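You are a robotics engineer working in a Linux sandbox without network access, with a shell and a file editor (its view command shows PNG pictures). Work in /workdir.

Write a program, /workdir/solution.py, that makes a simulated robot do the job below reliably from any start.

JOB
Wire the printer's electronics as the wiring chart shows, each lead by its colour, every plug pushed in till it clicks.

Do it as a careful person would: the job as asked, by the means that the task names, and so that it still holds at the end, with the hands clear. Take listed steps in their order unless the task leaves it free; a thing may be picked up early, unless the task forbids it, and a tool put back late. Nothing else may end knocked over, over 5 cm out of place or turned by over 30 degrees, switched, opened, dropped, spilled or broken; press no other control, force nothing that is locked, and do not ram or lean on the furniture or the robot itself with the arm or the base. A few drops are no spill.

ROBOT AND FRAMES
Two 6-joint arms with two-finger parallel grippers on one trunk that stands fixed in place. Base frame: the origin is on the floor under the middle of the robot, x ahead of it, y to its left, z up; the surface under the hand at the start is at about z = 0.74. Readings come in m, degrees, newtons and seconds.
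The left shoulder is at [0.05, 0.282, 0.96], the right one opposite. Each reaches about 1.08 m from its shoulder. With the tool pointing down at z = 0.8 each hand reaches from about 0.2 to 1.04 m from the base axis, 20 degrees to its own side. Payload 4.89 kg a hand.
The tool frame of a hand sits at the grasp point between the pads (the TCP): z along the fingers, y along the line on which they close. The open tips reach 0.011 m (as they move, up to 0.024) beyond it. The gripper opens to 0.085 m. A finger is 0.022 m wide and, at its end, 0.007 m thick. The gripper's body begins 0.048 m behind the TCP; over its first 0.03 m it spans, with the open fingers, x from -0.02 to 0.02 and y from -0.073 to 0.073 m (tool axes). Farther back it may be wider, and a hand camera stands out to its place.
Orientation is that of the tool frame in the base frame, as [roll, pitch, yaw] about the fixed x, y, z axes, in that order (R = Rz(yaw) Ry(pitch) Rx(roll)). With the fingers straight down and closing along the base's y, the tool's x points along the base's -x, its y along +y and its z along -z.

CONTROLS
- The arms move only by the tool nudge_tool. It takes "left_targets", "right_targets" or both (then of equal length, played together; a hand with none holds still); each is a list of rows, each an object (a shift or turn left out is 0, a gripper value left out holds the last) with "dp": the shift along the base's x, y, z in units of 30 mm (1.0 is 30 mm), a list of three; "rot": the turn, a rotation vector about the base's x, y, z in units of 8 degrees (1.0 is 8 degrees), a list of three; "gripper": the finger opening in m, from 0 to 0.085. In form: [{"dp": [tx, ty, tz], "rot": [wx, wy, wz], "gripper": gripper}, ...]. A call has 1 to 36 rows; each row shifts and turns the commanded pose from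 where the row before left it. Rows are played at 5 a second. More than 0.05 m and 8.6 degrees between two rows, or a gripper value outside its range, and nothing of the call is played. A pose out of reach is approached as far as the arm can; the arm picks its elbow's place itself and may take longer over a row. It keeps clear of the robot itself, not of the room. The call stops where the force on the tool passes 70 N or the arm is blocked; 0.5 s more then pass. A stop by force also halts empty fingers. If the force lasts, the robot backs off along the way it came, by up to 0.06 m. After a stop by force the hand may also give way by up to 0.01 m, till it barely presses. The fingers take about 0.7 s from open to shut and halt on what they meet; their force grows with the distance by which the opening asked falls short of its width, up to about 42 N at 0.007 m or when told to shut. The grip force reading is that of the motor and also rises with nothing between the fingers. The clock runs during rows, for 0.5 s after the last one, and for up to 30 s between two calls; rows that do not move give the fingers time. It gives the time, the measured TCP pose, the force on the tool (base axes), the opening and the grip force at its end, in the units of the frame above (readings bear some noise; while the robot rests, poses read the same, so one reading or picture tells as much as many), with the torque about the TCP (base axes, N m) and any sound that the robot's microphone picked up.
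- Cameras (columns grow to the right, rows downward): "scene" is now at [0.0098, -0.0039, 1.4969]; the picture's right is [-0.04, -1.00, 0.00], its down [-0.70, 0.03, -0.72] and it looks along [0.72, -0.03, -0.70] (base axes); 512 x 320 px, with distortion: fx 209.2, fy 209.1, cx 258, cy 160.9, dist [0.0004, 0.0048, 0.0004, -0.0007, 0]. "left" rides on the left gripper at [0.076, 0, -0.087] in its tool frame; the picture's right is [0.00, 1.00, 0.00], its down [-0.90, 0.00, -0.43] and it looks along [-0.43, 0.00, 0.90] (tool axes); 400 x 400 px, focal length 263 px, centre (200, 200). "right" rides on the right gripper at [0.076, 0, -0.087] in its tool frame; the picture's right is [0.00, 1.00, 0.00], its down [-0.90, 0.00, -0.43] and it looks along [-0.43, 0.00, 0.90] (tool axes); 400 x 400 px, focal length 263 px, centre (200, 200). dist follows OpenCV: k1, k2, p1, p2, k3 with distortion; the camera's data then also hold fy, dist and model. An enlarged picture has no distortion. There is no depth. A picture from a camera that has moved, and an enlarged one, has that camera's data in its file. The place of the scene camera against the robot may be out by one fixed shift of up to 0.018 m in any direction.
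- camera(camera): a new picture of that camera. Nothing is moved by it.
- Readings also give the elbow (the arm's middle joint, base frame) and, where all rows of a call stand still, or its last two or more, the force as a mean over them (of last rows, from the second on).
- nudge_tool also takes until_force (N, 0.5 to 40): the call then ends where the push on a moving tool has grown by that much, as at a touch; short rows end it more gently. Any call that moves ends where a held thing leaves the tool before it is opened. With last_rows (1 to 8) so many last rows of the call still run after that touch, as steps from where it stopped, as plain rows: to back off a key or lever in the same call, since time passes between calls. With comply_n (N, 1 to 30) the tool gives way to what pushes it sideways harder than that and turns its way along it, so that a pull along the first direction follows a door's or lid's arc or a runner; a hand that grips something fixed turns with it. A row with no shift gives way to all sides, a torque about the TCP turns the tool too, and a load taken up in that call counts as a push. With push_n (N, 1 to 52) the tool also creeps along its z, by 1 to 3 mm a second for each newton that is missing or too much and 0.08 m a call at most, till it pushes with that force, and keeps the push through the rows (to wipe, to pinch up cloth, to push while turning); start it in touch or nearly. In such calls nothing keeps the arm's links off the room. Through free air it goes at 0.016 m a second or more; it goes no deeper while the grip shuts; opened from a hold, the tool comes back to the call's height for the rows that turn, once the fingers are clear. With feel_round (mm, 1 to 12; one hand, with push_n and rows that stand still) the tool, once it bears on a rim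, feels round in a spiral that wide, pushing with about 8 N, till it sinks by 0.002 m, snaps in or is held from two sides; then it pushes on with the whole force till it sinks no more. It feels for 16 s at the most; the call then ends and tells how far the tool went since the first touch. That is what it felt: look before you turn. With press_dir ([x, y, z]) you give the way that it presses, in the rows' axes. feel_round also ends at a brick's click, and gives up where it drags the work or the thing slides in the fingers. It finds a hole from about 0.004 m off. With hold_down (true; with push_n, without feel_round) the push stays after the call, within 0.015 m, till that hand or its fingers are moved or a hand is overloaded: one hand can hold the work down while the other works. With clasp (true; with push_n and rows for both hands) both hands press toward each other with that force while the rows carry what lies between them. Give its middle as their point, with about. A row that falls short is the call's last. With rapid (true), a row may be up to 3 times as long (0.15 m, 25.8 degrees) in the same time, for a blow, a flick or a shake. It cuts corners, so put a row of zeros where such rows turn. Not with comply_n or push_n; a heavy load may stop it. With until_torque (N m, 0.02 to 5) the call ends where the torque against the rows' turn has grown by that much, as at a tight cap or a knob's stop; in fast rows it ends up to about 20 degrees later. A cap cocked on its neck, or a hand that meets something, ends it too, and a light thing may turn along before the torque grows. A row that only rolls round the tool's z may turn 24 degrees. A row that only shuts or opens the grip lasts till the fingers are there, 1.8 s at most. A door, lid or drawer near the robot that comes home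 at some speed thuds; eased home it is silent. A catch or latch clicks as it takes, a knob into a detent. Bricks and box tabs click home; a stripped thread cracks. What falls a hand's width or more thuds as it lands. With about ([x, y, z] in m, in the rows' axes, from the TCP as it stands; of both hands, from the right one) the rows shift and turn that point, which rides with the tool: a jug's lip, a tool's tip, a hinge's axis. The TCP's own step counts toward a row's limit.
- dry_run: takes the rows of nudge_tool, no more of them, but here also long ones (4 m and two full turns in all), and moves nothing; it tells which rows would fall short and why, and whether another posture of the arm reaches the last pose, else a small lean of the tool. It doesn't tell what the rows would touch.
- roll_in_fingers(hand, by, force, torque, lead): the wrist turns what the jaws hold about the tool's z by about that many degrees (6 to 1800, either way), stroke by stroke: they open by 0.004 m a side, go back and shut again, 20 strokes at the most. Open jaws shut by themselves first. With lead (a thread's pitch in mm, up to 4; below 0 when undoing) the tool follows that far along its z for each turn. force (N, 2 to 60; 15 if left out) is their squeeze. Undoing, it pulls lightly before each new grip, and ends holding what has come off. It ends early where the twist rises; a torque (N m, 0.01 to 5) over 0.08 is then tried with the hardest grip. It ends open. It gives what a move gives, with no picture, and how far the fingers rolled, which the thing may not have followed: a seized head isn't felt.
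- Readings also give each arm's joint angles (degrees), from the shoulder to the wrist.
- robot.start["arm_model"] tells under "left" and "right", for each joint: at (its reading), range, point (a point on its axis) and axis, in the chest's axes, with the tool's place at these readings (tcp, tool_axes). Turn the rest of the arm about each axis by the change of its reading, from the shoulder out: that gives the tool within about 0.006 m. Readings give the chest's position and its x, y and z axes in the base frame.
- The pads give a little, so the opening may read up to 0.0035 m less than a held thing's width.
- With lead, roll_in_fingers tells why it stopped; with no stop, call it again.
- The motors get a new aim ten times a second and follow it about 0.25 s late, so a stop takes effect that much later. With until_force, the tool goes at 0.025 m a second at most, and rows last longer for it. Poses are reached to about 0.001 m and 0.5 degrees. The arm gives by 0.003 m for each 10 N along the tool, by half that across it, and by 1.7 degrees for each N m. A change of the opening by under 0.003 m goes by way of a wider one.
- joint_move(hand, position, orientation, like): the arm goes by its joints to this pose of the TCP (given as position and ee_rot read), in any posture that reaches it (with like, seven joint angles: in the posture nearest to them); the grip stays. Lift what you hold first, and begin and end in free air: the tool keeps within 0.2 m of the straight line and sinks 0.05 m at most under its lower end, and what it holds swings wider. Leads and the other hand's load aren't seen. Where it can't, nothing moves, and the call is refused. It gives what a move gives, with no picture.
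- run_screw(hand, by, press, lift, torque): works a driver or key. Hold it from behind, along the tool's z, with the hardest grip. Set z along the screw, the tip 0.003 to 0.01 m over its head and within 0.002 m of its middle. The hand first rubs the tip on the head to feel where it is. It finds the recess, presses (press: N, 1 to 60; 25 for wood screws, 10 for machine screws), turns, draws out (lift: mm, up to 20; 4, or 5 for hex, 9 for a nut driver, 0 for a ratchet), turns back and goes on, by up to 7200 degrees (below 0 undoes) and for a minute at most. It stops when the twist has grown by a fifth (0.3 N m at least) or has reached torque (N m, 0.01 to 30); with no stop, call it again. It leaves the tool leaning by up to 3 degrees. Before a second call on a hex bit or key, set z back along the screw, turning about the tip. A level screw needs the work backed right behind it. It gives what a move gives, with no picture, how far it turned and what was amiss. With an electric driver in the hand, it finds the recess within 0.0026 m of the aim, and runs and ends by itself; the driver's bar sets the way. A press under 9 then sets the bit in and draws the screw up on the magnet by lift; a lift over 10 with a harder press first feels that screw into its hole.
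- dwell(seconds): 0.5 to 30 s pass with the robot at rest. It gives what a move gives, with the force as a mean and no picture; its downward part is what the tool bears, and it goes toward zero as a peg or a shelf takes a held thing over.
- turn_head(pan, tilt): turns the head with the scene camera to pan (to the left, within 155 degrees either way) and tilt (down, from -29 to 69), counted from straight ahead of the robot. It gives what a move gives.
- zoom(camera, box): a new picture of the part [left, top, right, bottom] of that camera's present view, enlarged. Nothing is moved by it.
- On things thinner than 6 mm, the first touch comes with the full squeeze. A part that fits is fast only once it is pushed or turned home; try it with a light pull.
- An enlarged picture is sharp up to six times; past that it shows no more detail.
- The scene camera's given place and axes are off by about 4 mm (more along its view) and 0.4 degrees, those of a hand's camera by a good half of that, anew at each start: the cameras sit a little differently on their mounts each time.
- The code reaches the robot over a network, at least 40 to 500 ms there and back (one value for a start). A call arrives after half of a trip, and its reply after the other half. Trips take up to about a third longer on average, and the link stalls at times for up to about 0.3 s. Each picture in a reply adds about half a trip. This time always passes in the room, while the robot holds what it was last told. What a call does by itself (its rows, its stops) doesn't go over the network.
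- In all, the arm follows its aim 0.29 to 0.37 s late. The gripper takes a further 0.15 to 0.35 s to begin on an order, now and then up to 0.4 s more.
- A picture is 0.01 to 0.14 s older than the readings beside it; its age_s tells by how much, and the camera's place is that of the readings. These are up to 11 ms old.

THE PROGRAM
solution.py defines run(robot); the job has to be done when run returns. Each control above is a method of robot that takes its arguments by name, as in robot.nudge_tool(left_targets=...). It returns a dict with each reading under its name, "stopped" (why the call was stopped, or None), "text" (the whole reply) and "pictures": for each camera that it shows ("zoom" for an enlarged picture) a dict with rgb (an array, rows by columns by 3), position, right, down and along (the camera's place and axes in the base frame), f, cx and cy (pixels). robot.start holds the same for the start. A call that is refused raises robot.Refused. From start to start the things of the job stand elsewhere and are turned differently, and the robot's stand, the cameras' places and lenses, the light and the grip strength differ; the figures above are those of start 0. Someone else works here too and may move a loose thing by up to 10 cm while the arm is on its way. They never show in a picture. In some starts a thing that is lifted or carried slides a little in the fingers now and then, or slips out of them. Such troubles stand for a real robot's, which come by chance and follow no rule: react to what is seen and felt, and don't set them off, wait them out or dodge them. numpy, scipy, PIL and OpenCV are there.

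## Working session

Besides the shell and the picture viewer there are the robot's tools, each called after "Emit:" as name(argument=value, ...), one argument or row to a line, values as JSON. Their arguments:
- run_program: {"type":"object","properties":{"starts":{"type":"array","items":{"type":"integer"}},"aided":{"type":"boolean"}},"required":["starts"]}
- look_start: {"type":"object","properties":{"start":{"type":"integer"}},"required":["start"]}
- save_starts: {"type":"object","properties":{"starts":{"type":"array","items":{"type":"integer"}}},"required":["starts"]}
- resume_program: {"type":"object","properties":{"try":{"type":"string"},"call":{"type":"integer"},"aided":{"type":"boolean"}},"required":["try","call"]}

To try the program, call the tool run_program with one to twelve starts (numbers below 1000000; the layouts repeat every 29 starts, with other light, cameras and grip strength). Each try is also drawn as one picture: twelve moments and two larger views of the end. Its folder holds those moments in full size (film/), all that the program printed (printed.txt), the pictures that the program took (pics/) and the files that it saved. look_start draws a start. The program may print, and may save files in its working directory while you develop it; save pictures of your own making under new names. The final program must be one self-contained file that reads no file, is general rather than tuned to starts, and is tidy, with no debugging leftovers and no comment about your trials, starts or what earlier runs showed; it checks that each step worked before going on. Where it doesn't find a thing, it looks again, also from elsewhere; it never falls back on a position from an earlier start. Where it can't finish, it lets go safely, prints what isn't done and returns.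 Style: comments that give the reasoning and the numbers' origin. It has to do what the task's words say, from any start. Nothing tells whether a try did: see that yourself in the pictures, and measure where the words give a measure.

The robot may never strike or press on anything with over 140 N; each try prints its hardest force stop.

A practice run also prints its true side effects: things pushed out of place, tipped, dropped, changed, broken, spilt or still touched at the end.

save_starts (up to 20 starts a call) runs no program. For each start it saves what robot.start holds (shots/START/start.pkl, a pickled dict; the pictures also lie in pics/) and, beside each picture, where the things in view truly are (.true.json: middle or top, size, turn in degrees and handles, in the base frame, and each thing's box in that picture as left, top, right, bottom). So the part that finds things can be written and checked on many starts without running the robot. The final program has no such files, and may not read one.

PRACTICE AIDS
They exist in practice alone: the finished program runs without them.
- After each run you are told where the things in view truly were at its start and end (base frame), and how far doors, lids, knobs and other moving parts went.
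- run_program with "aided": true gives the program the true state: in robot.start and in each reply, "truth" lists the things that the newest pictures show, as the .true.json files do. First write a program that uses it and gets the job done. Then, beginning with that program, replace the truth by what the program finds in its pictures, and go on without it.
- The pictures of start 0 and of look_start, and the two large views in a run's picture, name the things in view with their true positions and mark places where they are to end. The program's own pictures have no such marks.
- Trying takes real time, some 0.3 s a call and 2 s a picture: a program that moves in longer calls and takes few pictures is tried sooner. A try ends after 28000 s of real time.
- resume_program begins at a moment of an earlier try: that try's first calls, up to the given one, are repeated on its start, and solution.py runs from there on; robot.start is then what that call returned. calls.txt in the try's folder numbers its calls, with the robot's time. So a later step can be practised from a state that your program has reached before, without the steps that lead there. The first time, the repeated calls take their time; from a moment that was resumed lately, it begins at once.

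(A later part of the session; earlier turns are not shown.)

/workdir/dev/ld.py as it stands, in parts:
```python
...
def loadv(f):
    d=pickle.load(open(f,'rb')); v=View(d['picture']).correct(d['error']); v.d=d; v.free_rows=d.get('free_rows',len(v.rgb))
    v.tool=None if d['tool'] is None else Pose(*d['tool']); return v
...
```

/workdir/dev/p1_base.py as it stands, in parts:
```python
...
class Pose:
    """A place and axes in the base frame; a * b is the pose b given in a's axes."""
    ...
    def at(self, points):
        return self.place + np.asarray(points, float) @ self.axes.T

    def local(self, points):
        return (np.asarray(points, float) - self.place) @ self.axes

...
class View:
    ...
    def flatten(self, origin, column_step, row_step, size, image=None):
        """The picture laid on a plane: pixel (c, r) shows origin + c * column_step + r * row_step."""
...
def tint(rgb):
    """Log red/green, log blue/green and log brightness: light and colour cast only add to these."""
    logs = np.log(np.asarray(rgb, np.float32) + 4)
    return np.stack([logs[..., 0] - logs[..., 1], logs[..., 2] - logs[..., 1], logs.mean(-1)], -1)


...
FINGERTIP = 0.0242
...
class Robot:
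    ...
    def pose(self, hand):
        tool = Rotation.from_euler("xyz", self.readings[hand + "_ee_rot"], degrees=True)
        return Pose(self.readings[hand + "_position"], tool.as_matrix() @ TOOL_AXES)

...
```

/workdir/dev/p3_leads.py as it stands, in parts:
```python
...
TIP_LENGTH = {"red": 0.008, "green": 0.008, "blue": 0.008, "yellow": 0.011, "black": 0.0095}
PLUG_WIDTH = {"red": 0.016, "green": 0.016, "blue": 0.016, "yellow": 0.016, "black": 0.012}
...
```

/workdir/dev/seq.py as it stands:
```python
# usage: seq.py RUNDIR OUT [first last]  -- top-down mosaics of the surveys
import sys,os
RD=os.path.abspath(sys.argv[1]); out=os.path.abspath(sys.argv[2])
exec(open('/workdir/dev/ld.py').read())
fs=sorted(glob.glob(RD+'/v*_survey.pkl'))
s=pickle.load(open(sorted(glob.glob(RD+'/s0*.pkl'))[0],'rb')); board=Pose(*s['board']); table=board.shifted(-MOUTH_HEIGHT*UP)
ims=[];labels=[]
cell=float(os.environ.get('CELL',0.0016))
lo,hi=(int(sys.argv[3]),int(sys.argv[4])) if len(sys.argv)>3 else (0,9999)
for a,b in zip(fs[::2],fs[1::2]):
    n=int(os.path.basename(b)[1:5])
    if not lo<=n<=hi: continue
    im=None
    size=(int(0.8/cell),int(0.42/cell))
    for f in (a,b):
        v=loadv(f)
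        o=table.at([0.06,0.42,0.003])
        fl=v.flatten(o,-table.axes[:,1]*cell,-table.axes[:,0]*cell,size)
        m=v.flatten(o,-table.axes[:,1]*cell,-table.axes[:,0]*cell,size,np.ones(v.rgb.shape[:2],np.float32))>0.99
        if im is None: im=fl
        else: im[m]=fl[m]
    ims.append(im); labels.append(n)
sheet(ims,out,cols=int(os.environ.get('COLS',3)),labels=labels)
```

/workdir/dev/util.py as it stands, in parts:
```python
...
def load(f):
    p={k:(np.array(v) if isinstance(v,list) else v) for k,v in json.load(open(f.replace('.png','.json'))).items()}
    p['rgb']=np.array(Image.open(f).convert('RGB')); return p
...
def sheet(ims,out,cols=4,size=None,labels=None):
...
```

Emit:
run_program(
  starts=[12,13,15,16,18,1,11,33],
  aided=true,
)

```text
start 12: the program ran to its end; ended at 716 s after 254 calls; force stops 0; side effects: none; picture: runs/017_start12/film.png
truly, at the start (base frame, m): red lead middle [0.76, -0.066, 0.743]; red plug middle [0.775, 0.048, 0.746], turned -18.0 degrees; red plug middle [0.813, 0.036, 0.746], turned -18.0 degrees; green lead middle [0.656, 0.217, 0.743]; green plug middle [0.67, 0.104, 0.746], turned -163.0 degrees; green plug middle [0.708, 0.115, 0.746], turned -163.0 degrees; blue lead middle [0.853, 0.221, 0.743]; blue plug middle [0.82, 0.118, 0.746], turned 159.0 degrees; blue plug middle [0.858, 0.103, 0.746], turned 159.0 degrees; yellow lead middle [0.769, 0.485, 0.743]; yellow plug middle [0.758, 0.37, 0.746], turned -176.0 degrees; yellow plug middle [0.798, 0.373, 0.746], turned -176.0 degrees; black lead middle [0.659, -0.28, 0.743]; black plug middle [0.704, -0.174, 0.746], turned -34.0 degrees; black plug middle [0.738, -0.196, 0.746], turned -34.0 degrees
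truly, at the end (base frame, m): red lead middle [0.767, 0.176, 0.774]; red plug middle [0.862, 0.08, 0.784], turned -90.0 degrees; red plug middle [0.862, 0.25, 0.784], turned -90.0 degrees; green lead middle [0.771, 0.247, 0.768]; green plug middle [0.862, 0.12, 0.784], turned -90.0 degrees; green plug middle [0.862, 0.38, 0.784], turned -90.0 degrees; blue lead middle [0.78, -0.077, 0.761]; blue plug middle [0.862, -0.09, 0.784], turned -90.0 degrees; blue plug middle [0.862, 0.0, 0.784], turned -90.0 degrees; yellow lead middle [0.79, -0.073, 0.767]; yellow plug middle [0.863, -0.175, 0.784], turned -90.0 degrees; yellow plug middle [0.864, 0.04, 0.784], turned -90.0 degrees; black lead middle [0.77, 0.249, 0.775]; black plug middle [0.863, 0.16, 0.784], turned -90.0 degrees; black plug middle [0.863, 0.315, 0.784], turned -90.0 degrees
All ten plugs have clicked in.

start 13: the program ran to its end; ended at 668 s after 259 calls; force stops 0; side effects: none; picture: runs/017_start13/film.png
truly, at the start (base frame, m): red lead middle [0.777, -0.133, 0.743]; red plug middle [0.774, -0.018, 0.746], turned -8.0 degrees; red plug middle [0.813, -0.024, 0.746], turned -8.0 degrees; green lead middle [0.617, 0.014, 0.743]; green plug middle [0.584, -0.096, 0.746], turned 173.0 degrees; green plug middle [0.624, -0.101, 0.746], turned 173.0 degrees; blue lead middle [0.789, 0.252, 0.743]; blue plug middle [0.745, 0.147, 0.746], turned 167.0 degrees; blue plug middle [0.784, 0.137, 0.746], turned 167.0 degrees; yellow lead middle [0.576, 0.251, 0.743]; yellow plug middle [0.616, 0.142, 0.746], turned -150.0 degrees; yellow plug middle [0.651, 0.162, 0.746], turned -150.0 degrees; black lead middle [0.649, -0.308, 0.743]; black plug middle [0.614, -0.199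, 0.746], turned 8.0 degrees; black plug middle [0.654, -0.193, 0.746], turned 8.0 degrees
truly, at the end (base frame, m): red lead middle [0.728, 0.077, 0.763]; red plug middle [0.812, -0.02, 0.784], turned -90.0 degrees; red plug middle [0.812, 0.15, 0.784], turned -90.0 degrees; green lead middle [0.723, 0.149, 0.766]; green plug middle [0.812, 0.02, 0.784], turned -90.0 degrees; green plug middle [0.812, 0.28, 0.784], turned -90.0 degrees; blue lead middle [0.703, -0.143, 0.76]; blue plug middle [0.812, -0.19, 0.784], turned -90.0 degrees; blue plug middle [0.812, -0.1, 0.784], turned -90.0 degrees; yellow lead middle [0.714, -0.168, 0.765]; yellow plug middle [0.813, -0.275, 0.784], turned -90.0 degrees; yellow plug middle [0.814, -0.06, 0.784], turned -90.0 degrees; black lead middle [0.708, 0.137, 0.76]; black plug middle [0.813, 0.215, 0.784], turned -90.0 degrees; black plug middle [0.813, 0.06, 0.784], turned -90.0 degrees
All ten plugs have clicked in.

start 15: the program ran to its end; ended at 720 s after 268 calls; force stops 0; side effects: none; picture: runs/017_start15/film.png
truly, at the start (base frame, m): red lead middle [0.647, -0.263, 0.743]; red plug middle [0.674, -0.151, 0.746], turned -24.0 degrees; red plug middle [0.71, -0.168, 0.746], turned -24.0 degrees; green lead middle [0.601, 0.058, 0.743]; green plug middle [0.591, -0.041, 0.746], turned 175.0 degrees; green plug middle [0.631, -0.045, 0.746], turned 175.0 degrees; blue lead middle [0.731, 0.19, 0.743]; blue plug middle [0.721, 0.076, 0.746], turned -175.0 degrees; blue plug middle [0.761, 0.08, 0.746], turned -175.0 degrees; yellow lead middle [0.604, 0.261, 0.743]; yellow plug middle [0.563, 0.152, 0.746], turned 170.0 degrees; yellow plug middle [0.603, 0.145, 0.746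], turned 170.0 degrees; black lead middle [0.531, -0.276, 0.743]; black plug middle [0.587, -0.175, 0.746], turned -39.0 degrees; black plug middle [0.618, -0.2, 0.746], turned -39.0 degrees
truly, at the end (base frame, m): red lead middle [0.658, 0.015, 0.762]; red plug middle [0.762, 0.1, 0.784], turned -90.0 degrees; red plug middle [0.762, -0.07, 0.784], turned -90.0 degrees; green lead middle [0.679, 0.089, 0.765]; green plug middle [0.762, 0.23, 0.784], turned -90.0 degrees; green plug middle [0.762, -0.03, 0.784], turned -90.0 degrees; blue lead middle [0.653, -0.197, 0.762]; blue plug middle [0.762, -0.24, 0.784], turned -90.0 degrees; blue plug middle [0.762, -0.15, 0.784], turned -90.0 degrees; yellow lead middle [0.665, -0.217, 0.761]; yellow plug middle [0.763, -0.325, 0.784], turned -90.0 degrees; yellow plug middle [0.763, -0.11, 0.784], turned -90.0 degrees; black lead middle [0.657, 0.09, 0.763]; black plug middle [0.763, 0.165, 0.784], turned -90.0 degrees; black plug middle [0.763, 0.01, 0.784], turned -90.0 degrees
All ten plugs have clicked in.

start 16: the program ran to its end; ended at 650 s after 282 calls; force stops 0; side effects: none; picture: runs/017_start16/film.png
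truly, at the start (base frame, m): red lead middle [0.646, -0.062, 0.743]; red plug middle [0.631, 0.052, 0.746], turned -3.0 degrees; red plug middle [0.671, 0.05, 0.746], turned -3.0 degrees; green lead middle [0.564, 0.12, 0.743]; green plug middle [0.53, 0.008, 0.746], turned -177.0 degrees; green plug middle [0.57, 0.01, 0.746], turned -177.0 degrees; blue lead middle [0.7, 0.308, 0.743]; blue plug middle [0.656, 0.203, 0.746], turned 168.0 degrees; blue plug middle [0.695, 0.194, 0.746], turned 168.0 degrees; yellow lead middle [0.556, 0.237, 0.743]; yellow plug middle [0.479, 0.15, 0.746], turned 149.0 degrees; yellow plug middle [0.513, 0.129, 0.746], turned 149.0 degrees; black lead middle [0.475, -0.218, 0.743]; black plug middle [0.514, -0.11, 0.746], turned -30.0 degrees; black plug middle [0.549, -0.13, 0.746], turned -30.0 degrees
truly, at the end (base frame, m): red lead middle [0.659, 0.165, 0.761]; red plug middle [0.762, 0.25, 0.784], turned -90.0 degrees; red plug middle [0.762, 0.08, 0.784], turned -90.0 degrees; green lead middle [0.675, 0.253, 0.762]; green plug middle [0.762, 0.12, 0.784], turned -90.0 degrees; green plug middle [0.762, 0.38, 0.784], turned -90.0 degrees; blue lead middle [0.654, -0.04, 0.768]; blue plug middle [0.762, 0.0, 0.784], turned 90.0 degrees; blue plug middle [0.762, -0.09, 0.784], turned -90.0 degrees; yellow lead middle [0.702, -0.062, 0.778]; yellow plug middle [0.764, 0.04, 0.784], turned -90.0 degrees; yellow plug middle [0.763, -0.175, 0.784], turned -90.0 degrees; black lead middle [0.656, 0.239, 0.761]; black plug middle [0.763, 0.315, 0.784], turned -91.0 degrees; black plug middle [0.762, 0.16, 0.783], turned -89.0 degrees
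All ten plugs have clicked in.

start 18: the program ran to its end; ended at 886 s after 364 calls; force stops 0; side effects: el blue lead a on the floor; el blue lead b on the floor; picture: runs/017_start18/film.png
truly, at the start (base frame, m): red lead middle [0.779, -0.209, 0.743]; red plug middle [0.752, -0.097, 0.746], turned 3.0 degrees; red plug middle [0.792, -0.095, 0.746], turned 3.0 degrees; green lead middle [0.779, 0.121, 0.743]; green plug middle [0.782, 0.006, 0.746], turned -169.0 degrees; green plug middle [0.821, 0.014, 0.746], turned -169.0 degrees; blue lead middle [0.828, 0.251, 0.743]; blue plug middle [0.822, 0.17, 0.746], turned 144.0 degrees; blue plug middle [0.855, 0.146, 0.746], turned 144.0 degrees; yellow lead middle [0.827, 0.452, 0.743]; yellow plug middle [0.788, 0.343, 0.746], turned 170.0 degrees; yellow plug middle [0.827, 0.336, 0.746], turned 170.0 degrees; black lead middle [0.663, -0.195, 0.743]; black plug middle [0.625, -0.086, 0.746], turned 9.0 degrees; black plug middle [0.665, -0.08, 0.746], turned 9.0 degrees
truly, at the end (base frame, m): red lead middle [0.76, 0.119, 0.765]; red plug middle [0.862, 0.03, 0.784], turned -90.0 degrees; red plug middle [0.862, 0.2, 0.784], turned 90.0 degrees; green lead middle [0.775, 0.202, 0.76]; green plug middle [0.862, 0.07, 0.784], turned -90.0 degrees; green plug middle [0.862, 0.33, 0.784], turned -90.0 degrees; blue lead middle [0.34, 0.126, 0.005]; blue plug middle [0.378, -0.038, 0.012], turned -163.0 degrees; blue plug middle [0.43, 0.253, 0.006], turned -97.0 degrees; yellow lead middle [0.78, -0.119, 0.769]; yellow plug middle [0.863, -0.01, 0.784], turned -90.0 degrees; yellow plug middle [0.863, -0.225, 0.784], turned -90.0 degrees; black lead middle [0.785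, 0.214, 0.77]
Not done: blue lead to Z, blue lead to Z MOTOR.

start 1: the program ran to its end; ended at 952 s after 376 calls; force stops 0; side effects: none; picture: runs/017_start1/film.png
truly, at the start (base frame, m): red lead middle [0.824, -0.159, 0.743]; red plug middle [0.817, -0.044, 0.746], turned -7.0 degrees; red plug middle [0.857, -0.049, 0.746], turned -7.0 degrees; green lead middle [0.686, 0.089, 0.743]; green plug middle [0.657, -0.021, 0.746], turned 175.0 degrees; green plug middle [0.697, -0.025, 0.746], turned 175.0 degrees; blue lead middle [0.789, 0.15, 0.743]; blue plug middle [0.748, 0.043, 0.746], turned 169.0 degrees; blue plug middle [0.787, 0.036, 0.746], turned 169.0 degrees; yellow lead middle [0.561, 0.197, 0.743]; yellow plug middle [0.592, 0.085, 0.746], turned -154.0 degrees; yellow plug middle [0.628, 0.102, 0.746], turned -154.0 degrees; black lead middle [0.668, -0.273, 0.743]; black plug middle [0.679, -0.158, 0.746], turned -15.0 degrees; black plug middle [0.717, -0.169, 0.746], turned -15.0 degrees
truly, at the end (base frame, m): red lead middle [0.789, 0.05, 0.771]; red plug middle [0.862, 0.15, 0.784], turned -90.0 degrees; red plug middle [0.862, -0.02, 0.784], turned -90.0 degrees; green lead middle [0.775, 0.149, 0.765]; green plug middle [0.862, 0.28, 0.784], turned 90.0 degrees; green plug middle [0.862, 0.02, 0.784], turned 90.0 degrees; blue lead middle [0.759, -0.133, 0.775]; blue plug middle [0.862, -0.1, 0.785], turned -90.0 degrees; blue plug middle [0.862, -0.19, 0.784], turned -90.0 degrees; yellow lead middle [0.765, -0.168, 0.761]; yellow plug middle [0.863, -0.275, 0.784], turned -90.0 degrees; yellow plug middle [0.864, -0.06, 0.784], turned -90.0 degrees; black lead middle [0.786, 0.105, 0.772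]; black plug middle [0.863, 0.06, 0.784], turned -90.0 degrees; black plug middle [0.863, 0.215, 0.784], turned 90.0 degrees
All ten plugs have clicked in.

start 11: the program ran to its end; ended at 592 s after 236 calls; force stops 0; side effects: none; picture: runs/017_start11/film.png
truly, at the start (base frame, m): red lead middle [0.731, -0.141, 0.743]; red plug middle [0.67, -0.047, 0.746], turned 30.0 degrees; red plug middle [0.704, -0.028, 0.746], turned 30.0 degrees; green lead middle [0.55, 0.161, 0.743]; green plug middle [0.574, 0.049, 0.746], turned -158.0 degrees; green plug middle [0.611, 0.064, 0.746], turned -158.0 degrees; blue lead middle [0.748, 0.184, 0.743]; blue plug middle [0.704, 0.087, 0.746], turned 150.0 degrees; blue plug middle [0.738, 0.067, 0.746], turned 150.0 degrees; yellow lead middle [0.646, 0.393, 0.743]; yellow plug middle [0.599, 0.287, 0.746], turned 166.0 degrees; yellow plug middle [0.638, 0.277, 0.746], turned 166.0 degrees; black lead middle [0.493, -0.191, 0.743]; black plug middle [0.469, -0.078, 0.746], turned 2.0 degrees; black plug middle [0.509, -0.077, 0.746], turned 2.0 degrees
truly, at the end (base frame, m): red lead middle [0.659, 0.118, 0.761]; red plug middle [0.762, 0.2, 0.784], turned -90.0 degrees; red plug middle [0.762, 0.03, 0.784], turned -90.0 degrees; green lead middle [0.694, 0.203, 0.76]; green plug middle [0.762, 0.33, 0.784], turned -90.0 degrees; green plug middle [0.762, 0.07, 0.784], turned -90.0 degrees; blue lead middle [0.665, -0.082, 0.759]; blue plug middle [0.762, -0.05, 0.784], turned -90.0 degrees; blue plug middle [0.762, -0.14, 0.784], turned -90.0 degrees; yellow lead middle [0.665, -0.116, 0.763]; yellow plug middle [0.764, -0.225, 0.784], turned -90.0 degrees; yellow plug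 middle [0.764, -0.01, 0.784], turned -90.0 degrees; black lead middle [0.659, 0.187, 0.772]; black plug middle [0.763, 0.11, 0.784], turned -90.0 degrees; black plug middle [0.763, 0.265, 0.784], turned -90.0 degrees
All ten plugs have clicked in.

start 33: the program ran to its end; ended at 792 s after 291 calls; force stops 0; side effects: none; picture: runs/017_start33/film.png
truly, at the start (base frame, m): red lead middle [0.839, -0.189, 0.743]; red plug middle [0.788, -0.093, 0.746], turned 30.0 degrees; red plug middle [0.822, -0.072, 0.746], turned 30.0 degrees; green lead middle [0.754, 0.068, 0.743]; green plug middle [0.696, -0.028, 0.746], turned 151.0 degrees; green plug middle [0.731, -0.047, 0.746], turned 151.0 degrees; blue lead middle [0.816, 0.143, 0.743]; blue plug middle [0.789, 0.032, 0.746], turned 176.0 degrees; blue plug middle [0.829, 0.029, 0.746], turned 176.0 degrees; yellow lead middle [0.774, 0.295, 0.743]; yellow plug middle [0.692, 0.214, 0.746], turned 145.0 degrees; yellow plug middle [0.724, 0.191, 0.746], turned 145.0 degrees; black lead middle [0.615, -0.227, 0.743]; black plug middle [0.626, -0.112, 0.746], turned -16.0 degrees; black plug middle [0.664, -0.123, 0.746], turned -16.0 degrees
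truly, at the end (base frame, m): red lead middle [0.821, 0.155, 0.765]; red plug middle [0.862, 0.03, 0.784], turned -90.0 degrees; red plug middle [0.862, 0.2, 0.784], turned -90.0 degrees; green lead middle [0.799, 0.2, 0.758]; green plug middle [0.862, 0.33, 0.784], turned -90.0 degrees; green plug middle [0.862, 0.07, 0.784], turned -90.0 degrees; blue lead middle [0.762, -0.101, 0.774]; blue plug middle [0.862, -0.05, 0.784], turned -90.0 degrees; blue plug middle [0.862, -0.14, 0.784], turned -90.0 degrees; yellow lead middle [0.764, -0.118, 0.765]; yellow plug middle [0.863, -0.225, 0.784], turned -90.0 degrees; yellow plug middle [0.864, -0.01, 0.784], turned -90.0 degrees; black lead middle [0.757, 0.186, 0.761]; black plug middle [0.863, 0.265, 0.784], turned -90.0 degrees; black plug middle [0.863, 0.11, 0.784], turned -90.0 degrees
All ten plugs have clicked in.
```

```bash
cd /workdir/dev; ./show.sh -q ../runs/017_start{12,13,15,16,1,11,33}; ./show.sh ../runs/017_start18
```

```text
== ../runs/017_start12
#178 insert red l20 X e1.0/0.08 held(-0. -0.4 1. t86)
 steps 13 t 714.9
== ../runs/017_start13
#131 insert black l20 RELAY -> out of reach
 steps 14 t 666.9
== ../runs/017_start15
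#233 insert black r20 RELAY e1.2/0.42 e1.0/0.54
 steps 14 t 719.2
== ../runs/017_start16
#183 insert green l20 Y MOTOR held(0.2 0.2 -0.8 t99) e-1.6/0.0 held(-0.4 -0.3 -0.8 t99) e-1.6/0.0 -> slid
#202 insert green l20 Y MOTOR w15.5
 steps 14 t 649.7
== ../runs/017_start1
#43 insert green l20 Y e-1.0/0.22 e-1.2/0.09 -> slid
#100 insert green l20 Y (p11 r-1)
#205 insert red l20 X e-1.0/0.22 e-1.2/0.09 -> slid
#223 insert red l20 X (p-20 r-62) w11.9 roll-50.0 -> on its side
#237 insert red l30 X (p-18 r-16) w17.0 -> caught
 <pop#250> PRESS RELAY False ['thud']
#260 insert red r30 X (p-9 r-24)
 PRESS EXTRUDER True ['thud']
 PRESS EXT True ['thud']
 PRESS Y True ['thud']
 PRESS HEAT True ['thud']
 PRESS X MOTOR True ['thud']
 PRESS Y MOTOR True ['thud']
 steps 17 t 951.1
== ../runs/017_start11
 steps 12 t 591.3
== ../runs/017_start33
#70 insert green l20 Y e-1.2/0.03 e-1.2/0.03 -> slid
#153 insert red l20 X MOTOR -> slipped out
#251 insert yellow r10 EXTRUDER (p-4 r-2)
 steps 16 t 791.1
== ../runs/017_start18
#26 clear green l20 
#44 clear blue l0 
#61 insert red r20 X e-1.2/0.05 e-1.6/0.01 -> slid
#81 insert black l20 HEAT
#103 tow black l0  -> moved
#108 tow black l0  -> caught
#120 insert black l20 RELAY (p-12 r0)
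#136 insert yellow l20 EXT
#158 insert yellow r20 EXTRUDER
#178 insert blue l30 Z MOTOR e-1.0/0.4 e-3.8/0.33 -> slid
#197 insert red l20 X MOTOR -> blocked
#206 insert red l10 X MOTOR <thud#207> e-1.8/0.06 e-1.2/0.03 -> slid
#226 insert red l20 X e-1.2/0.05 e-1.0/0.14 -> slid
#245 insert green l20 Y MOTOR e-1.0/0.34 -> slid
#264 insert green l20 Y MOTOR
#285 insert green l20 Y (p-8 r-1)
#302 insert red l20 X (p-4 r0)
#320 insert red l20 X MOTOR (p9 r-2) w16.6
 steps 18 t 885.5
```

```bash
cd /workdir/dev; CELL=0.002 COLS=3 python3 seq.py ../runs/017_start18 /tmp/a.png 0 12; sed -n '/STEP #178/,/STEP #226/p' ../runs/017_start18/log.txt | cut -c1-210 | grep -v "fits\|picture"
```

```text
STEP #178 insert blue left 30 cost 0.79 thing [-0.2047 0.0361 0.0061 | -87.5 0.0 0.0] goal Z MOTOR over [-0.2036 0.0860 0.4301 | -75.0 0.0 0.0] cpu 1.5
   #179 t=410.3 left 14 [0.7472 0.0829 0.8332 | -87.6 29.9 -0.1] F [-0.1  0.4 -0.5] open 0.0241  
   #181 t=412.5 left 3 [0.6716 0.0782 0.8235 | -87.6 30.0 -0.0] F [-0.3  0.5  0.3] open 0.0241  
  seen [0.0000 0.0003 0.0000 | -1.3 0.0 0.0] [('blue', 1.04, 1.0, 0)] TRUE ['[-0.1  0.8  0. ] y0 t90 z[0.74, 0.753]']
   #183 t=416.1 left 4 [0.6710 0.0811 0.7801 | -88.3 30.1 -0.1] F [0.4 0.6 0.1] open 0.0241  
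   #184 t=418.1 left 6 [0.6690 0.0813 0.7661 | -88.8 30.1 -0.0] F [ 0.5 -0.7  1. ] open 0.0241 {'until_force': 5} 
   #185 t=419.9 left 3 [0.6682 0.0814 0.7665 | -88.8 30.1 -0.0] F [-0.2  0.8  3.4] open 0.016  
  gripped [0.6703 0.0659 0.7460 | -88.8 0.0 0.0] 0.016 above -0.0012
   #186 t=437.7 left 17 [0.6477 0.1174 1.1845 | -0.2 50.1 -0.0] F [ 0.3 -0.2  0.1] open 0.016 {'until_force': 4} 
   #187 t=445.6 left 36 [0.7243 -0.1393 0.8233 | 0.0 29.9 0.4] F [-0.2 -0.3  0.1] open 0.016  
  held TRUE ['[0.3 0.1 0.3] y0 t90 z[0.797, 0.809]']
  edge blue -1.0 0.4
   #189 t=447.1 left 2 [0.7445 -0.1397 0.8441 | 0.0 29.9 0.4] F [-0.4  0.2 -0.1] open 0.016  
  held TRUE ['[ 0.  -0.5  0.5] y0 t90 z[0.817, 0.83]']
  edge blue -3.8 0.33
   #191 t=448.9 left 3 [0.7297 -0.1901 0.8230 | 0.2 30.3 -0.1] F [0.6 0.2 0.9] open 0.016  
   #192 t=450.4 left 4 [0.7279 -0.1905 0.7797 | -0.4 30.2 0.0] F [0.9 0.  0.5] open 0.016  
   #193 t=452.4 left 6 [0.7291 -0.1916 0.7666 | 0.1 30.2 -0.0] F [ 0.4 -0.1  0.4] open 0.016 {'until_force': 3} ["stopped in row 6 (left hand): the force on the tool changed by as much as was asked; the command
   #194 t=454.4 left 3 [0.7291 -0.1916 0.7666 | 0.1 30.2 -0.0] F [-0.1  0.4  0.2] open 0.0269  
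RESULT insert blue slid
   #195 t=459.3 left 20 [0.4604 0.3591 1.1980 | -0.3 -0.1 -0.0] F [ 0.  -0.4 -0.7] open 0.0269  
  agenda [(0.0, 'blue', 'in'), (0.0, 'green', 'in'), (0.0, 'red', 'in'), (2.3, 'red', 'clear')] []
  plugs red [([-0.2762 -0.1655 0.0061 | 78.2 0.0 0.0], 8, 0.0)]
STEP #197 insert red left 20 cost 0.59 thing [-0.2762 -0.1655 0.0061 | 78.2 0.0 0.0] goal X MOTOR over [-0.3645 0.0375 0.4301 | 30.0 0.0 0.0] cpu 1.9
   #198 t=465.5 left 15 [0.5209 -0.1302 0.8356 | 78.6 20.2 0.1] F [ 0.3  0.2 -0.4] open 0.0269  
   #200 t=467.6 left 3 [0.5927 -0.1458 0.8234 | 78.1 19.7 -0.1] F [-0.4  0.1  0.9] open 0.0269  
  seen [0.0001 -0.0009 0.0000 | 1.3 0.0 0.0] [('red', 1.06, 1.0, 0)] TRUE ['[0.7 0.3 0. ] y0 t90 z[0.74, 0.752]']
   #202 t=471.3 left 4 [0.5983 -0.1436 0.7809 | 79.7 20.2 -0.0] F [0.5 0.2 2.6] open 0.0269  
   #203 t=472.6 left 6 [0.5980 -0.1440 0.7787 | 79.6 20.1 0.1] F [-0.2 -0.9  1. ] open 0.0261 {'until_force': 5} ["stopped in row 3 (left hand): the force on the tool changed by as much as was asked; the comman
RESULT insert red blocked
   #204 t=476.3 left 18 [0.4876 0.2464 1.1261 | 17.7 5.0 -0.7] F [ 0.  -0.6 -1.2] open 0.0235  ['heard: thud', 'stopped in row 16 (left hand): the held thing left the tool; the commanded pose is now the measure
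  agenda [(0.0, 'blue', 'in'), (0.0, 'green', 'in'), (0.0, 'red', 'in'), (2.3, 'red', 'clear')] []
  plugs red [([-0.2750 -0.1643 0.0061 | 78.4 0.0 0.0], 8, 0.6)]
STEP #206 insert red left 10 cost 1.57 thing [-0.2750 -0.1643 0.0061 | 78.4 0.0 0.0] goal X MOTOR over [-0.3645 0.0375 0.4301 | 30.0 0.0 0.0] cpu 2.2
   #207 t=482.3 left 12 [0.5183 -0.1253 0.8454 | 78.5 10.0 -0.2] F [-0.4  0.3 -0.2] open 0.0235  ['heard: thud, thud']
   #209 t=484.4 left 3 [0.5985 -0.1422 0.8424 | 78.6 10.0 0.2] F [-0.5 -0.3 -1.1] open 0.0235  
  seen [0.0004 -0.0009 0.0000 | 1.4 0.0 0.0] [('red', 1.08, 1.0, 0)] TRUE ['[0.2 0.5 0. ] y0 t90 z[0.74, 0.752]']
   #211 t=488.1 left 5 [0.6014 -0.1398 0.7809 | 79.6 10.0 0.1] F [-0.9 -0.7 -0.3] open 0.0235  
   #212 t=490.0 left 6 [0.6001 -0.1394 0.7674 | 80.1 10.0 0.1] F [ 0.4  0.3 -0.6] open 0.0235 {'until_force': 5} 
   #213 t=492.0 left 3 [0.6000 -0.1395 0.7675 | 80.2 10.2 -0.4] F [ 0.  -0.3  0.2] open 0.0162  
  gripped [0.6006 -0.1343 0.7460 | 79.8 0.0 0.0] 0.0162 above 0.0009
   #214 t=509.9 left 17 [0.5787 -0.1841 1.1870 | -0.1 30.1 0.4] F [-0.1  1.4 -0.1] open 0.0162 {'until_force': 4} 
   #215 t=517.9 left 39 [0.7127 0.1875 0.8554 | 3.0 10.0 0.0] F [ 0.  -0.1 -0.3] open 0.0162  
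   #216 t=519.3 left 39 [0.7337 0.1995 0.8241 | 0.2 10.3 -0.3] F [-0.4  0.3  0.2] open 0.0162  
  held TRUE ['[ 0.  -0.4  0.4] y0 t93 z[0.796, 0.81]']
  edge red -1.8 0.06
   #218 t=520.7 left 2 [0.7538 0.1992 0.8440 | 0.3 10.3 -0.3] F [ 0.1 -0.9  0.4] open 0.0162  
  held TRUE ['[-0.1 -0.1 -0.5] y0 t93 z[0.815, 0.829]']
  edge red -1.2 0.03
   #220 t=522.6 left 3 [0.6999 0.1900 0.8263 | -0.3 10.2 0.2] F [ 0.2  0.8 -0.8] open 0.0162  
   #221 t=524.2 left 4 [0.6994 0.1884 0.7803 | 0.2 10.1 0.2] F [ 0.4 -0.6 -1.4] open 0.0162  
   #222 t=526.2 left 6 [0.6990 0.1911 0.7683 | -0.3 10.2 -0.3] F [-0.4  0.4  0.7] open 0.0162 {'until_force': 3} ["stopped in row 6 (left hand): the force on the tool changed by as much as was asked; the comman
   #223 t=528.0 left 3 [0.6990 0.1911 0.7683 | -0.3 10.2 -0.3] F [-0.5 -1.5  0.5] open 0.024  
RESULT insert red slid
   #224 t=531.5 left 14 [0.4559 0.3606 1.1998 | -0.2 -0.1 0.1] F [ 0.6 -0.7  0.3] open 0.024  
  agenda [(-0.01, 'red', 'in'), (0.0, 'blue', 'in'), (0.25, 'red', 'clear'), (1.0, 'green', 'in')] []
  plugs red [([-0.3991 0.0003 0.0061 | -140.3 0.0 0.0], 4, 0.0), ([-0.1354 0.1559 0.0061 | -9.9 0.0 0.0], 7, 0.0)]
STEP #226 insert red left 20 cost 0.48 thing [-0.1354 0.1559 0.0061 | -9.9 0.0 0.0] goal X over [-0.2675 0.2295 0.4301 | -60.0 0.0 0.0] cpu 1.4Traceback (most recent call last):
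  File "/workdir/dev/seq.py", line 23, in <module>
    sheet(ims,out,cols=int(os.environ.get('COLS',3)),labels=labels)
    ~~~~~^^^^^^^^^^^^^^^^^^^^^^^^^^^^^^^^^^^^^^^^^^^^^^^^^^^^^^^^^^
  File "/workdir/dev/util.py", line 17, in sheet
    w=max(i.size[0] for i in ims); h=max(i.size[1] for i in ims)
ValueError: max() iterable argument is empty
```

View /tmp/a.png

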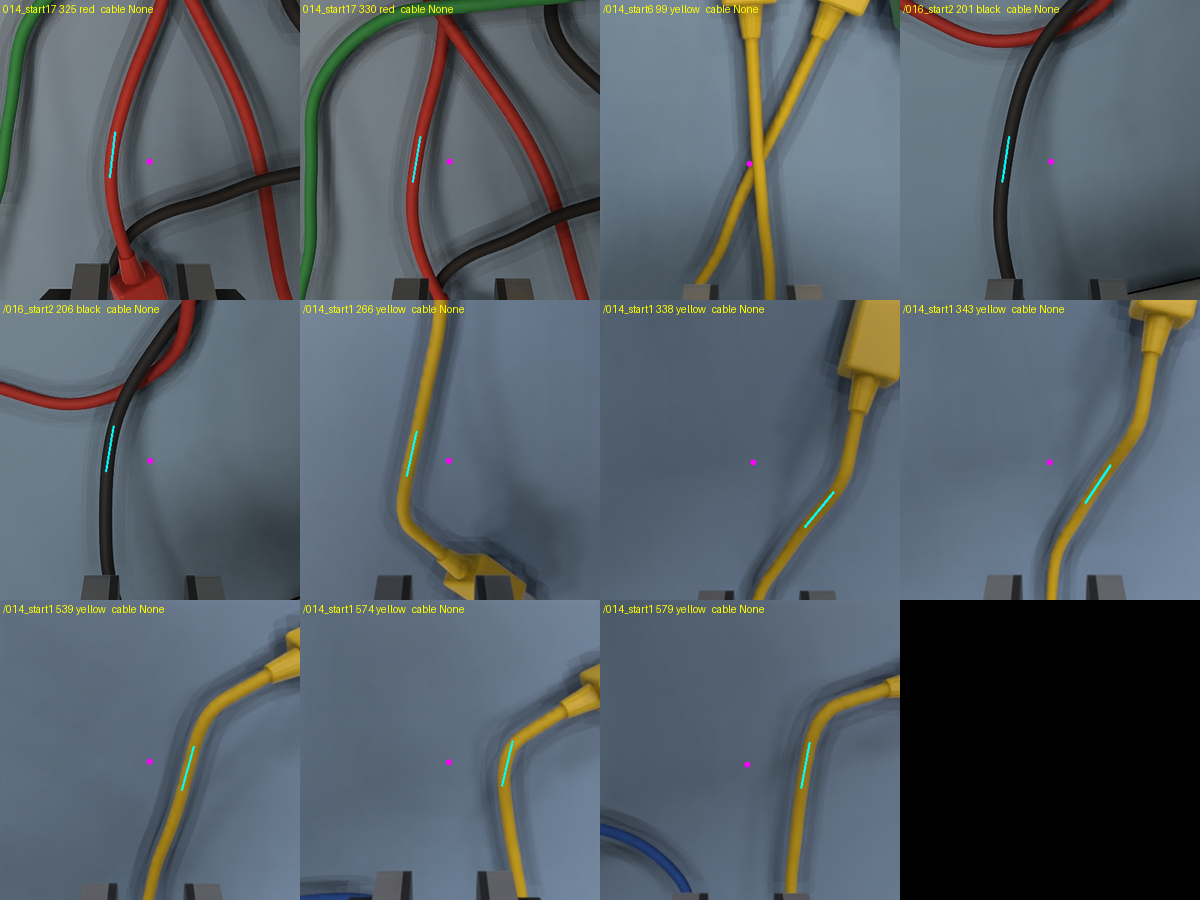

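```bash
cd /workdir/dev; cat > vw.py <<'EOF'
import sys
A=sys.argv[1:]
exec(open('/workdir/dev/ld.py').read())
ims=[];labels=[]
for a in A:
    run,ns=a.split('/')
    for n in ns.split(','):
        f=glob.glob('/workdir/runs/%s/v%04d_*.pkl'%(run,int(n)))[0]; ims.append(loadv(f).rgb); labels.append(run[-8:]+' '+os.path.basename(f)[:-4])
sheet(ims,'/tmp/a.png',cols=int(os.environ.get('COLS',3)),labels=labels,size=int(os.environ.get('SIZE',400)))
EOF
python3 vw.py 017_start18/188,190,196,197,199,201
```

```text
(no output)
```

View /tmp/a.png

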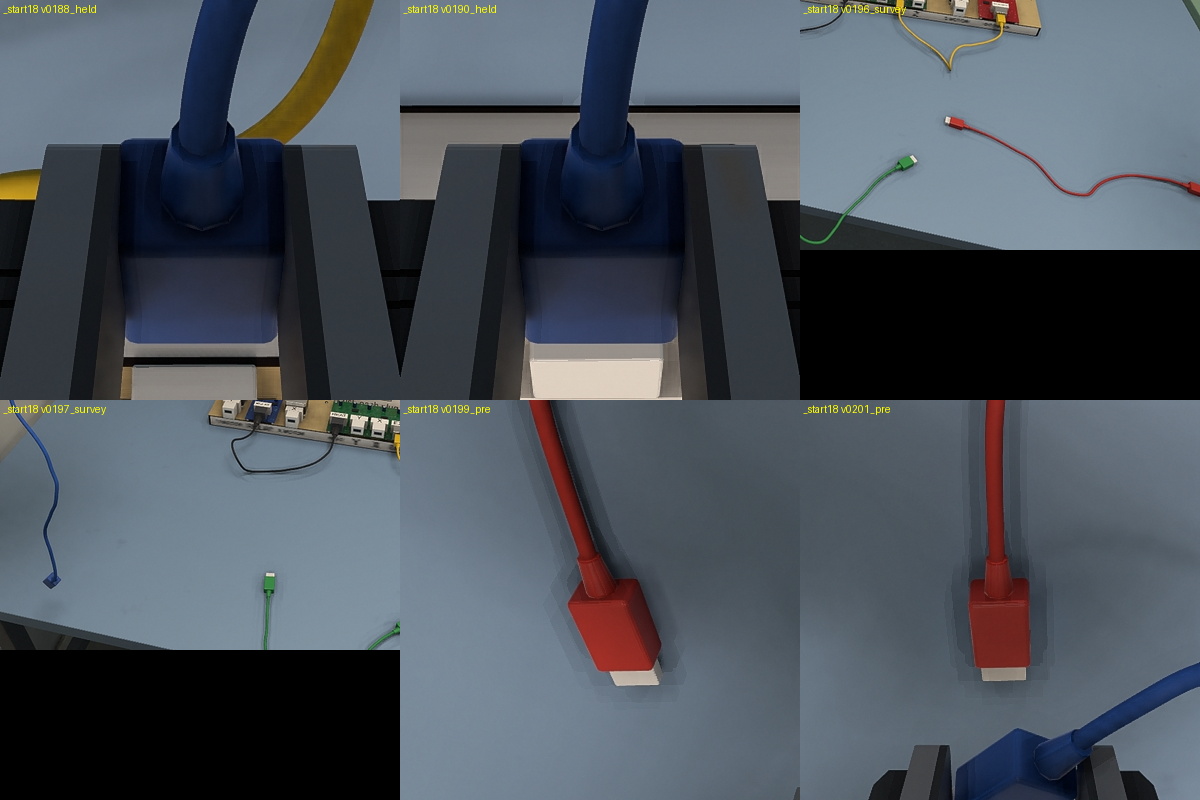

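```bash
cd /workdir/dev; cat > t_edge.py <<'EOF'
import sys
A=sys.argv[1:]
exec(open('/workdir/dev/ld.py').read())
def profile(view, edge, axis, lateral):
    cell=0.0002
    upward = np.cross(edge - view.pose.place, axis); upward /= np.linalg.norm(upward)
    strength = 1
    for across in (axis, -axis):
        strip = view.flatten(edge + across * lateral - 25 * cell * upward, across * cell, upward * cell, (7, 51))
        strength = strength * np.linalg.norm(ndimage.gaussian_filter1d(tint(strip).mean(1), 1.2, 0, order=1), axis=1)
    return strength
for pat in A:
  for RD in sorted(glob.glob('/workdir/runs/'+pat)):
    out={}
    for h in sorted(glob.glob(RD+'/h0*.pkl')):
        n=int(h[-8:-4]); colour,p=pickle.load(open(h,'rb')); p=Pose(*p); v=loadv(RD+'/v%04d_held.pkl'%n)
        half=PLUG_WIDTH[colour]/2
        e=(np.argmax(profile(v,p.at([-0.0113,0,-0.0042 if colour=='black' else -0.005]),p.axes[:,1],half-0.0022))-25)*0.2
        f=(np.argmax(profile(v,v.tool.at([-0.011,0,-FINGERTIP]),p.axes[:,1],half+0.003)[13:38])-12)*0.2
        T=v.d['truth']; T=[t for t in (T['things'] if isinstance(T,dict) else T) if t['name']==colour+' plug']
        t=min(T,key=lambda t:np.linalg.norm(t['centre']-p.place))
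        d=(p.local(t['centre'])+[0.005-TIP_LENGTH[colour]/2,0,0])*1000
        out.setdefault(v.d['camera'],[]).append('%s%.1f/%.1f'%('K' if colour=='black' else '',e,f)+('(t%d,x%.1f,z%.1f)'%(t['tilt']-90,d[0],d[2]) if abs(t['tilt']-90)>2 or abs(d[0])>1.5 or abs(d[2])>1 else ''))
    for k in out: print(RD[-11:],k[0],*out[k])
EOF
python3 t_edge.py '017_*' '014_*'
```

```text
/017_start1 l -1.0/1.4 -1.2/1.2 K0.0/1.4 K-0.2/1.4 0.0/1.8 -0.6/1.4 0.2/1.4(t-3,x0.3,z0.6) -1.0/1.6 -1.2/1.4 K-0.6/1.2
/017_start1 r -0.6/1.6 -0.4/1.6 -0.8/1.2 -0.4/1.6 0.2/1.8
017_start11 r 0.0/2.0 -0.2/2.0
017_start11 l -0.4/2.0 -0.2/1.8 -0.6/1.8 -0.6/1.8 0.0/2.0 -0.2/-0.2 K0.2/2.0 K0.2/-2.0
017_start12 l -0.4/1.8 K0.4/1.6 K0.6/1.8 -0.4/2.0 -0.4/2.0 1.0/2.2(t-3,x1.7,z0.2) 0.4/1.6(t-4,x-0.0,z1.0) -0.6/1.4 0.0/1.8 -0.2/1.8
017_start12 r 0.4/2.4
017_start13 l 0.0/2.2 -0.6/2.0 0.4/2.0 0.2/2.2
017_start13 r K-0.2/1.6 K-0.4/1.6 -0.2/1.6 -0.2/1.6 -0.2/1.6 -0.4/1.6
017_start15 r 0.2/2.0 -0.4/1.8 0.0/2.0 0.0/2.2 0.2/1.8 K1.2/2.2 K1.0/2.0
017_start15 l -0.4/2.0 -0.6/1.6 -0.4/1.8 K-0.2/1.6
017_start16 l -0.2/1.6 0.4/2.0(t3,x1.2,z0.4) -0.4/1.8 -0.2/1.8 -1.6/1.8(t9,x0.2,z-0.8) -1.6/1.6(t9,x-0.4,z-0.8) -0.4/1.8 0.4/1.8 K-0.4/2.2(t3,x1.0,z-0.5) K0.2/2.0
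017_start16 r 0.2/1.6 -0.8/1.2(t3,x1.0,z-0.1)
017_start18 r -1.2/2.0(t3,x-1.1,z-0.1) -1.6/1.4(t3,x-0.9,z-0.2) -0.4/1.8
017_start18 l K-0.2/1.4 K0.4/1.4 -0.4/1.6 -1.0/1.2 -3.8/-1.4 -1.8/1.4(t3,x0.0,z0.4) -1.2/1.2(t3,x-0.1,z-0.5) -1.2/1.2(t-3,x0.2,z-0.3) -1.0/1.4(t-3,x0.2,z-0.3) -0.8/1.4 -1.0/1.4 -0.4/1.2 -0.2/1.6
017_start33 l -1.2/1.6 -1.2/1.6 0.0/1.8 -0.4/1.8 -0.8/1.6 K0.0/1.8 K-0.2/1.6
017_start33 r -0.4/1.8 -0.2/1.8 -0.2/1.6 -0.2/1.8 -0.4/1.4
/014_start1 l 0.0/2.4 -0.6/1.8 -0.6/2.0 K-0.4/2.0 K0.0/-2.4
/014_start1 r -0.6/2.2 -0.6/2.0 -0.2/2.2 -0.2/1.8 -0.4/2.0(t-25,x-5.3,z6.4) 4.8/1.8(t-24,x-5.1,z6.0) -2.4/2.2(t-24,x-4.4,z5.8) -0.2/2.0(t-26,x-4.4,z6.3)
014_start14 l -0.4/1.8(t0,x0.4,z-1.0) 0.2/2.0 -0.2/2.0 0.4/2.0(t-3,x0.3,z0.5) -0.6/1.8(t3,x-0.8,z0.2) 0.4/1.8 K0.2/2.0 K0.8/2.0
014_start14 r 0.4/2.4 -0.2/2.0
014_start17 l -0.8/1.4(t3,x-0.2,z-0.2) -0.8/1.6(t3,x-1.1,z0.9) -1.2/1.4(t3,x-1.8,z1.3) 0.0/1.8 -0.4/1.4 -1.4/1.4(t2,x0.2,z-1.5) -1.6/1.2(t2,x0.1,z-1.4) K0.2/1.6 K0.0/0.8 0.2/1.6 0.0/1.6 -0.6/1.4
014_start17 r -1.0/1.4(t3,x-1.0,z1.4) -1.0/1.2(t3,x-1.8,z1.0) K-1.6/1.8(t3,x0.0,z-1.1) K-2.0/1.2(t3,x-0.2,z-1.9) 0.0/1.6 -1.0/1.4(t-1,x-2.1,z1.4) -1.2/1.2(t-1,x-2.7,z1.8)
014_start19 r -0.4/2.0 -0.6/2.0 0.0/2.2 0.2/2.0
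014_start19 l -0.4/2.0 0.0/2.4 0.2/2.4 K-1.4/2.2(t2,x-1.4,z-1.1) K-1.6/2.0(t2,x-1.1,z-1.4) 0.6/2.2(t-4,x-1.0,z0.2) K0.2/2.4 K-0.4/2.2
/014_start2 l -1.2/1.2(t0,x2.8,z-1.2) -1.4/1.4(t0,x2.0,z-1.7) 4.0/0.4(t8,x1.6,z-0.2) 3.8/0.8(t6,x3.3,z-2.1) K-1.2/1.2(t0,x1.4,z-1.6) K-1.2/2.2(t0,x0.5,z-1.9) 4.8/-2.4(t4,x2.3,z-1.8) K-1.2/1.6(t-6,x0.4,z0.3) K-1.0/2.2(t-6,x-0.3,z-0.3) K-0.8/1.2(t-9,x0.3,z0.1)
/014_start4 r -0.4/1.2(t3,x0.3,z-0.3) -0.2/1.2(t-3,x-0.7,z1.2) -0.4/1.2 0.0/1.4(t0,x1.0,z1.0) 0.4/1.2(t-3,x-0.3,z0.8)
/014_start4 l -0.8/0.8 K-0.4/0.8 K0.0/1.2 -0.2/1.0(t5,x1.4,z-0.0) -0.4/1.2
/014_start6 r -0.6/1.8(t4,x0.1,z-0.7) 0.0/1.6 -0.2/1.6 -0.2/1.8
/014_start6 l 0.2/1.6(t-4,x-0.2,z0.9) 0.6/2.0 1.2/1.8(t-5,x-0.1,z1.3) 1.2/1.8(t-5,x-0.0,z1.6) 1.2/1.6(t-8,x-0.8,z2.0) 1.6/2.0(t-8,x-0.6,z1.9) 0.2/2.0 1.0/1.6(t-6,x-0.7,z0.8) 1.2/1.8(t-6,x-0.7,z1.9) K0.4/2.0 K0.4/1.8
/014_start8 l -0.6/1.6 0.4/1.6 -0.4/1.6 K-0.6/1.4 K0.2/1.8 -0.4/1.6 -0.2/1.4 -0.8/1.4 -0.6/1.6
/014_start8 r -2.2/1.6(t-4,x-17.5,z1.8) -2.0/1.6(t-5,x-17.0,z1.5) -0.4/1.6(t-27,x-0.8,z5.6) 0.0/1.8 -1.2/1.8(t12,x-1.8,z1.5) -1.6/1.4(t12,x-2.5,z1.9) -0.8/1.4(t0,x-1.2,z1.0)
```

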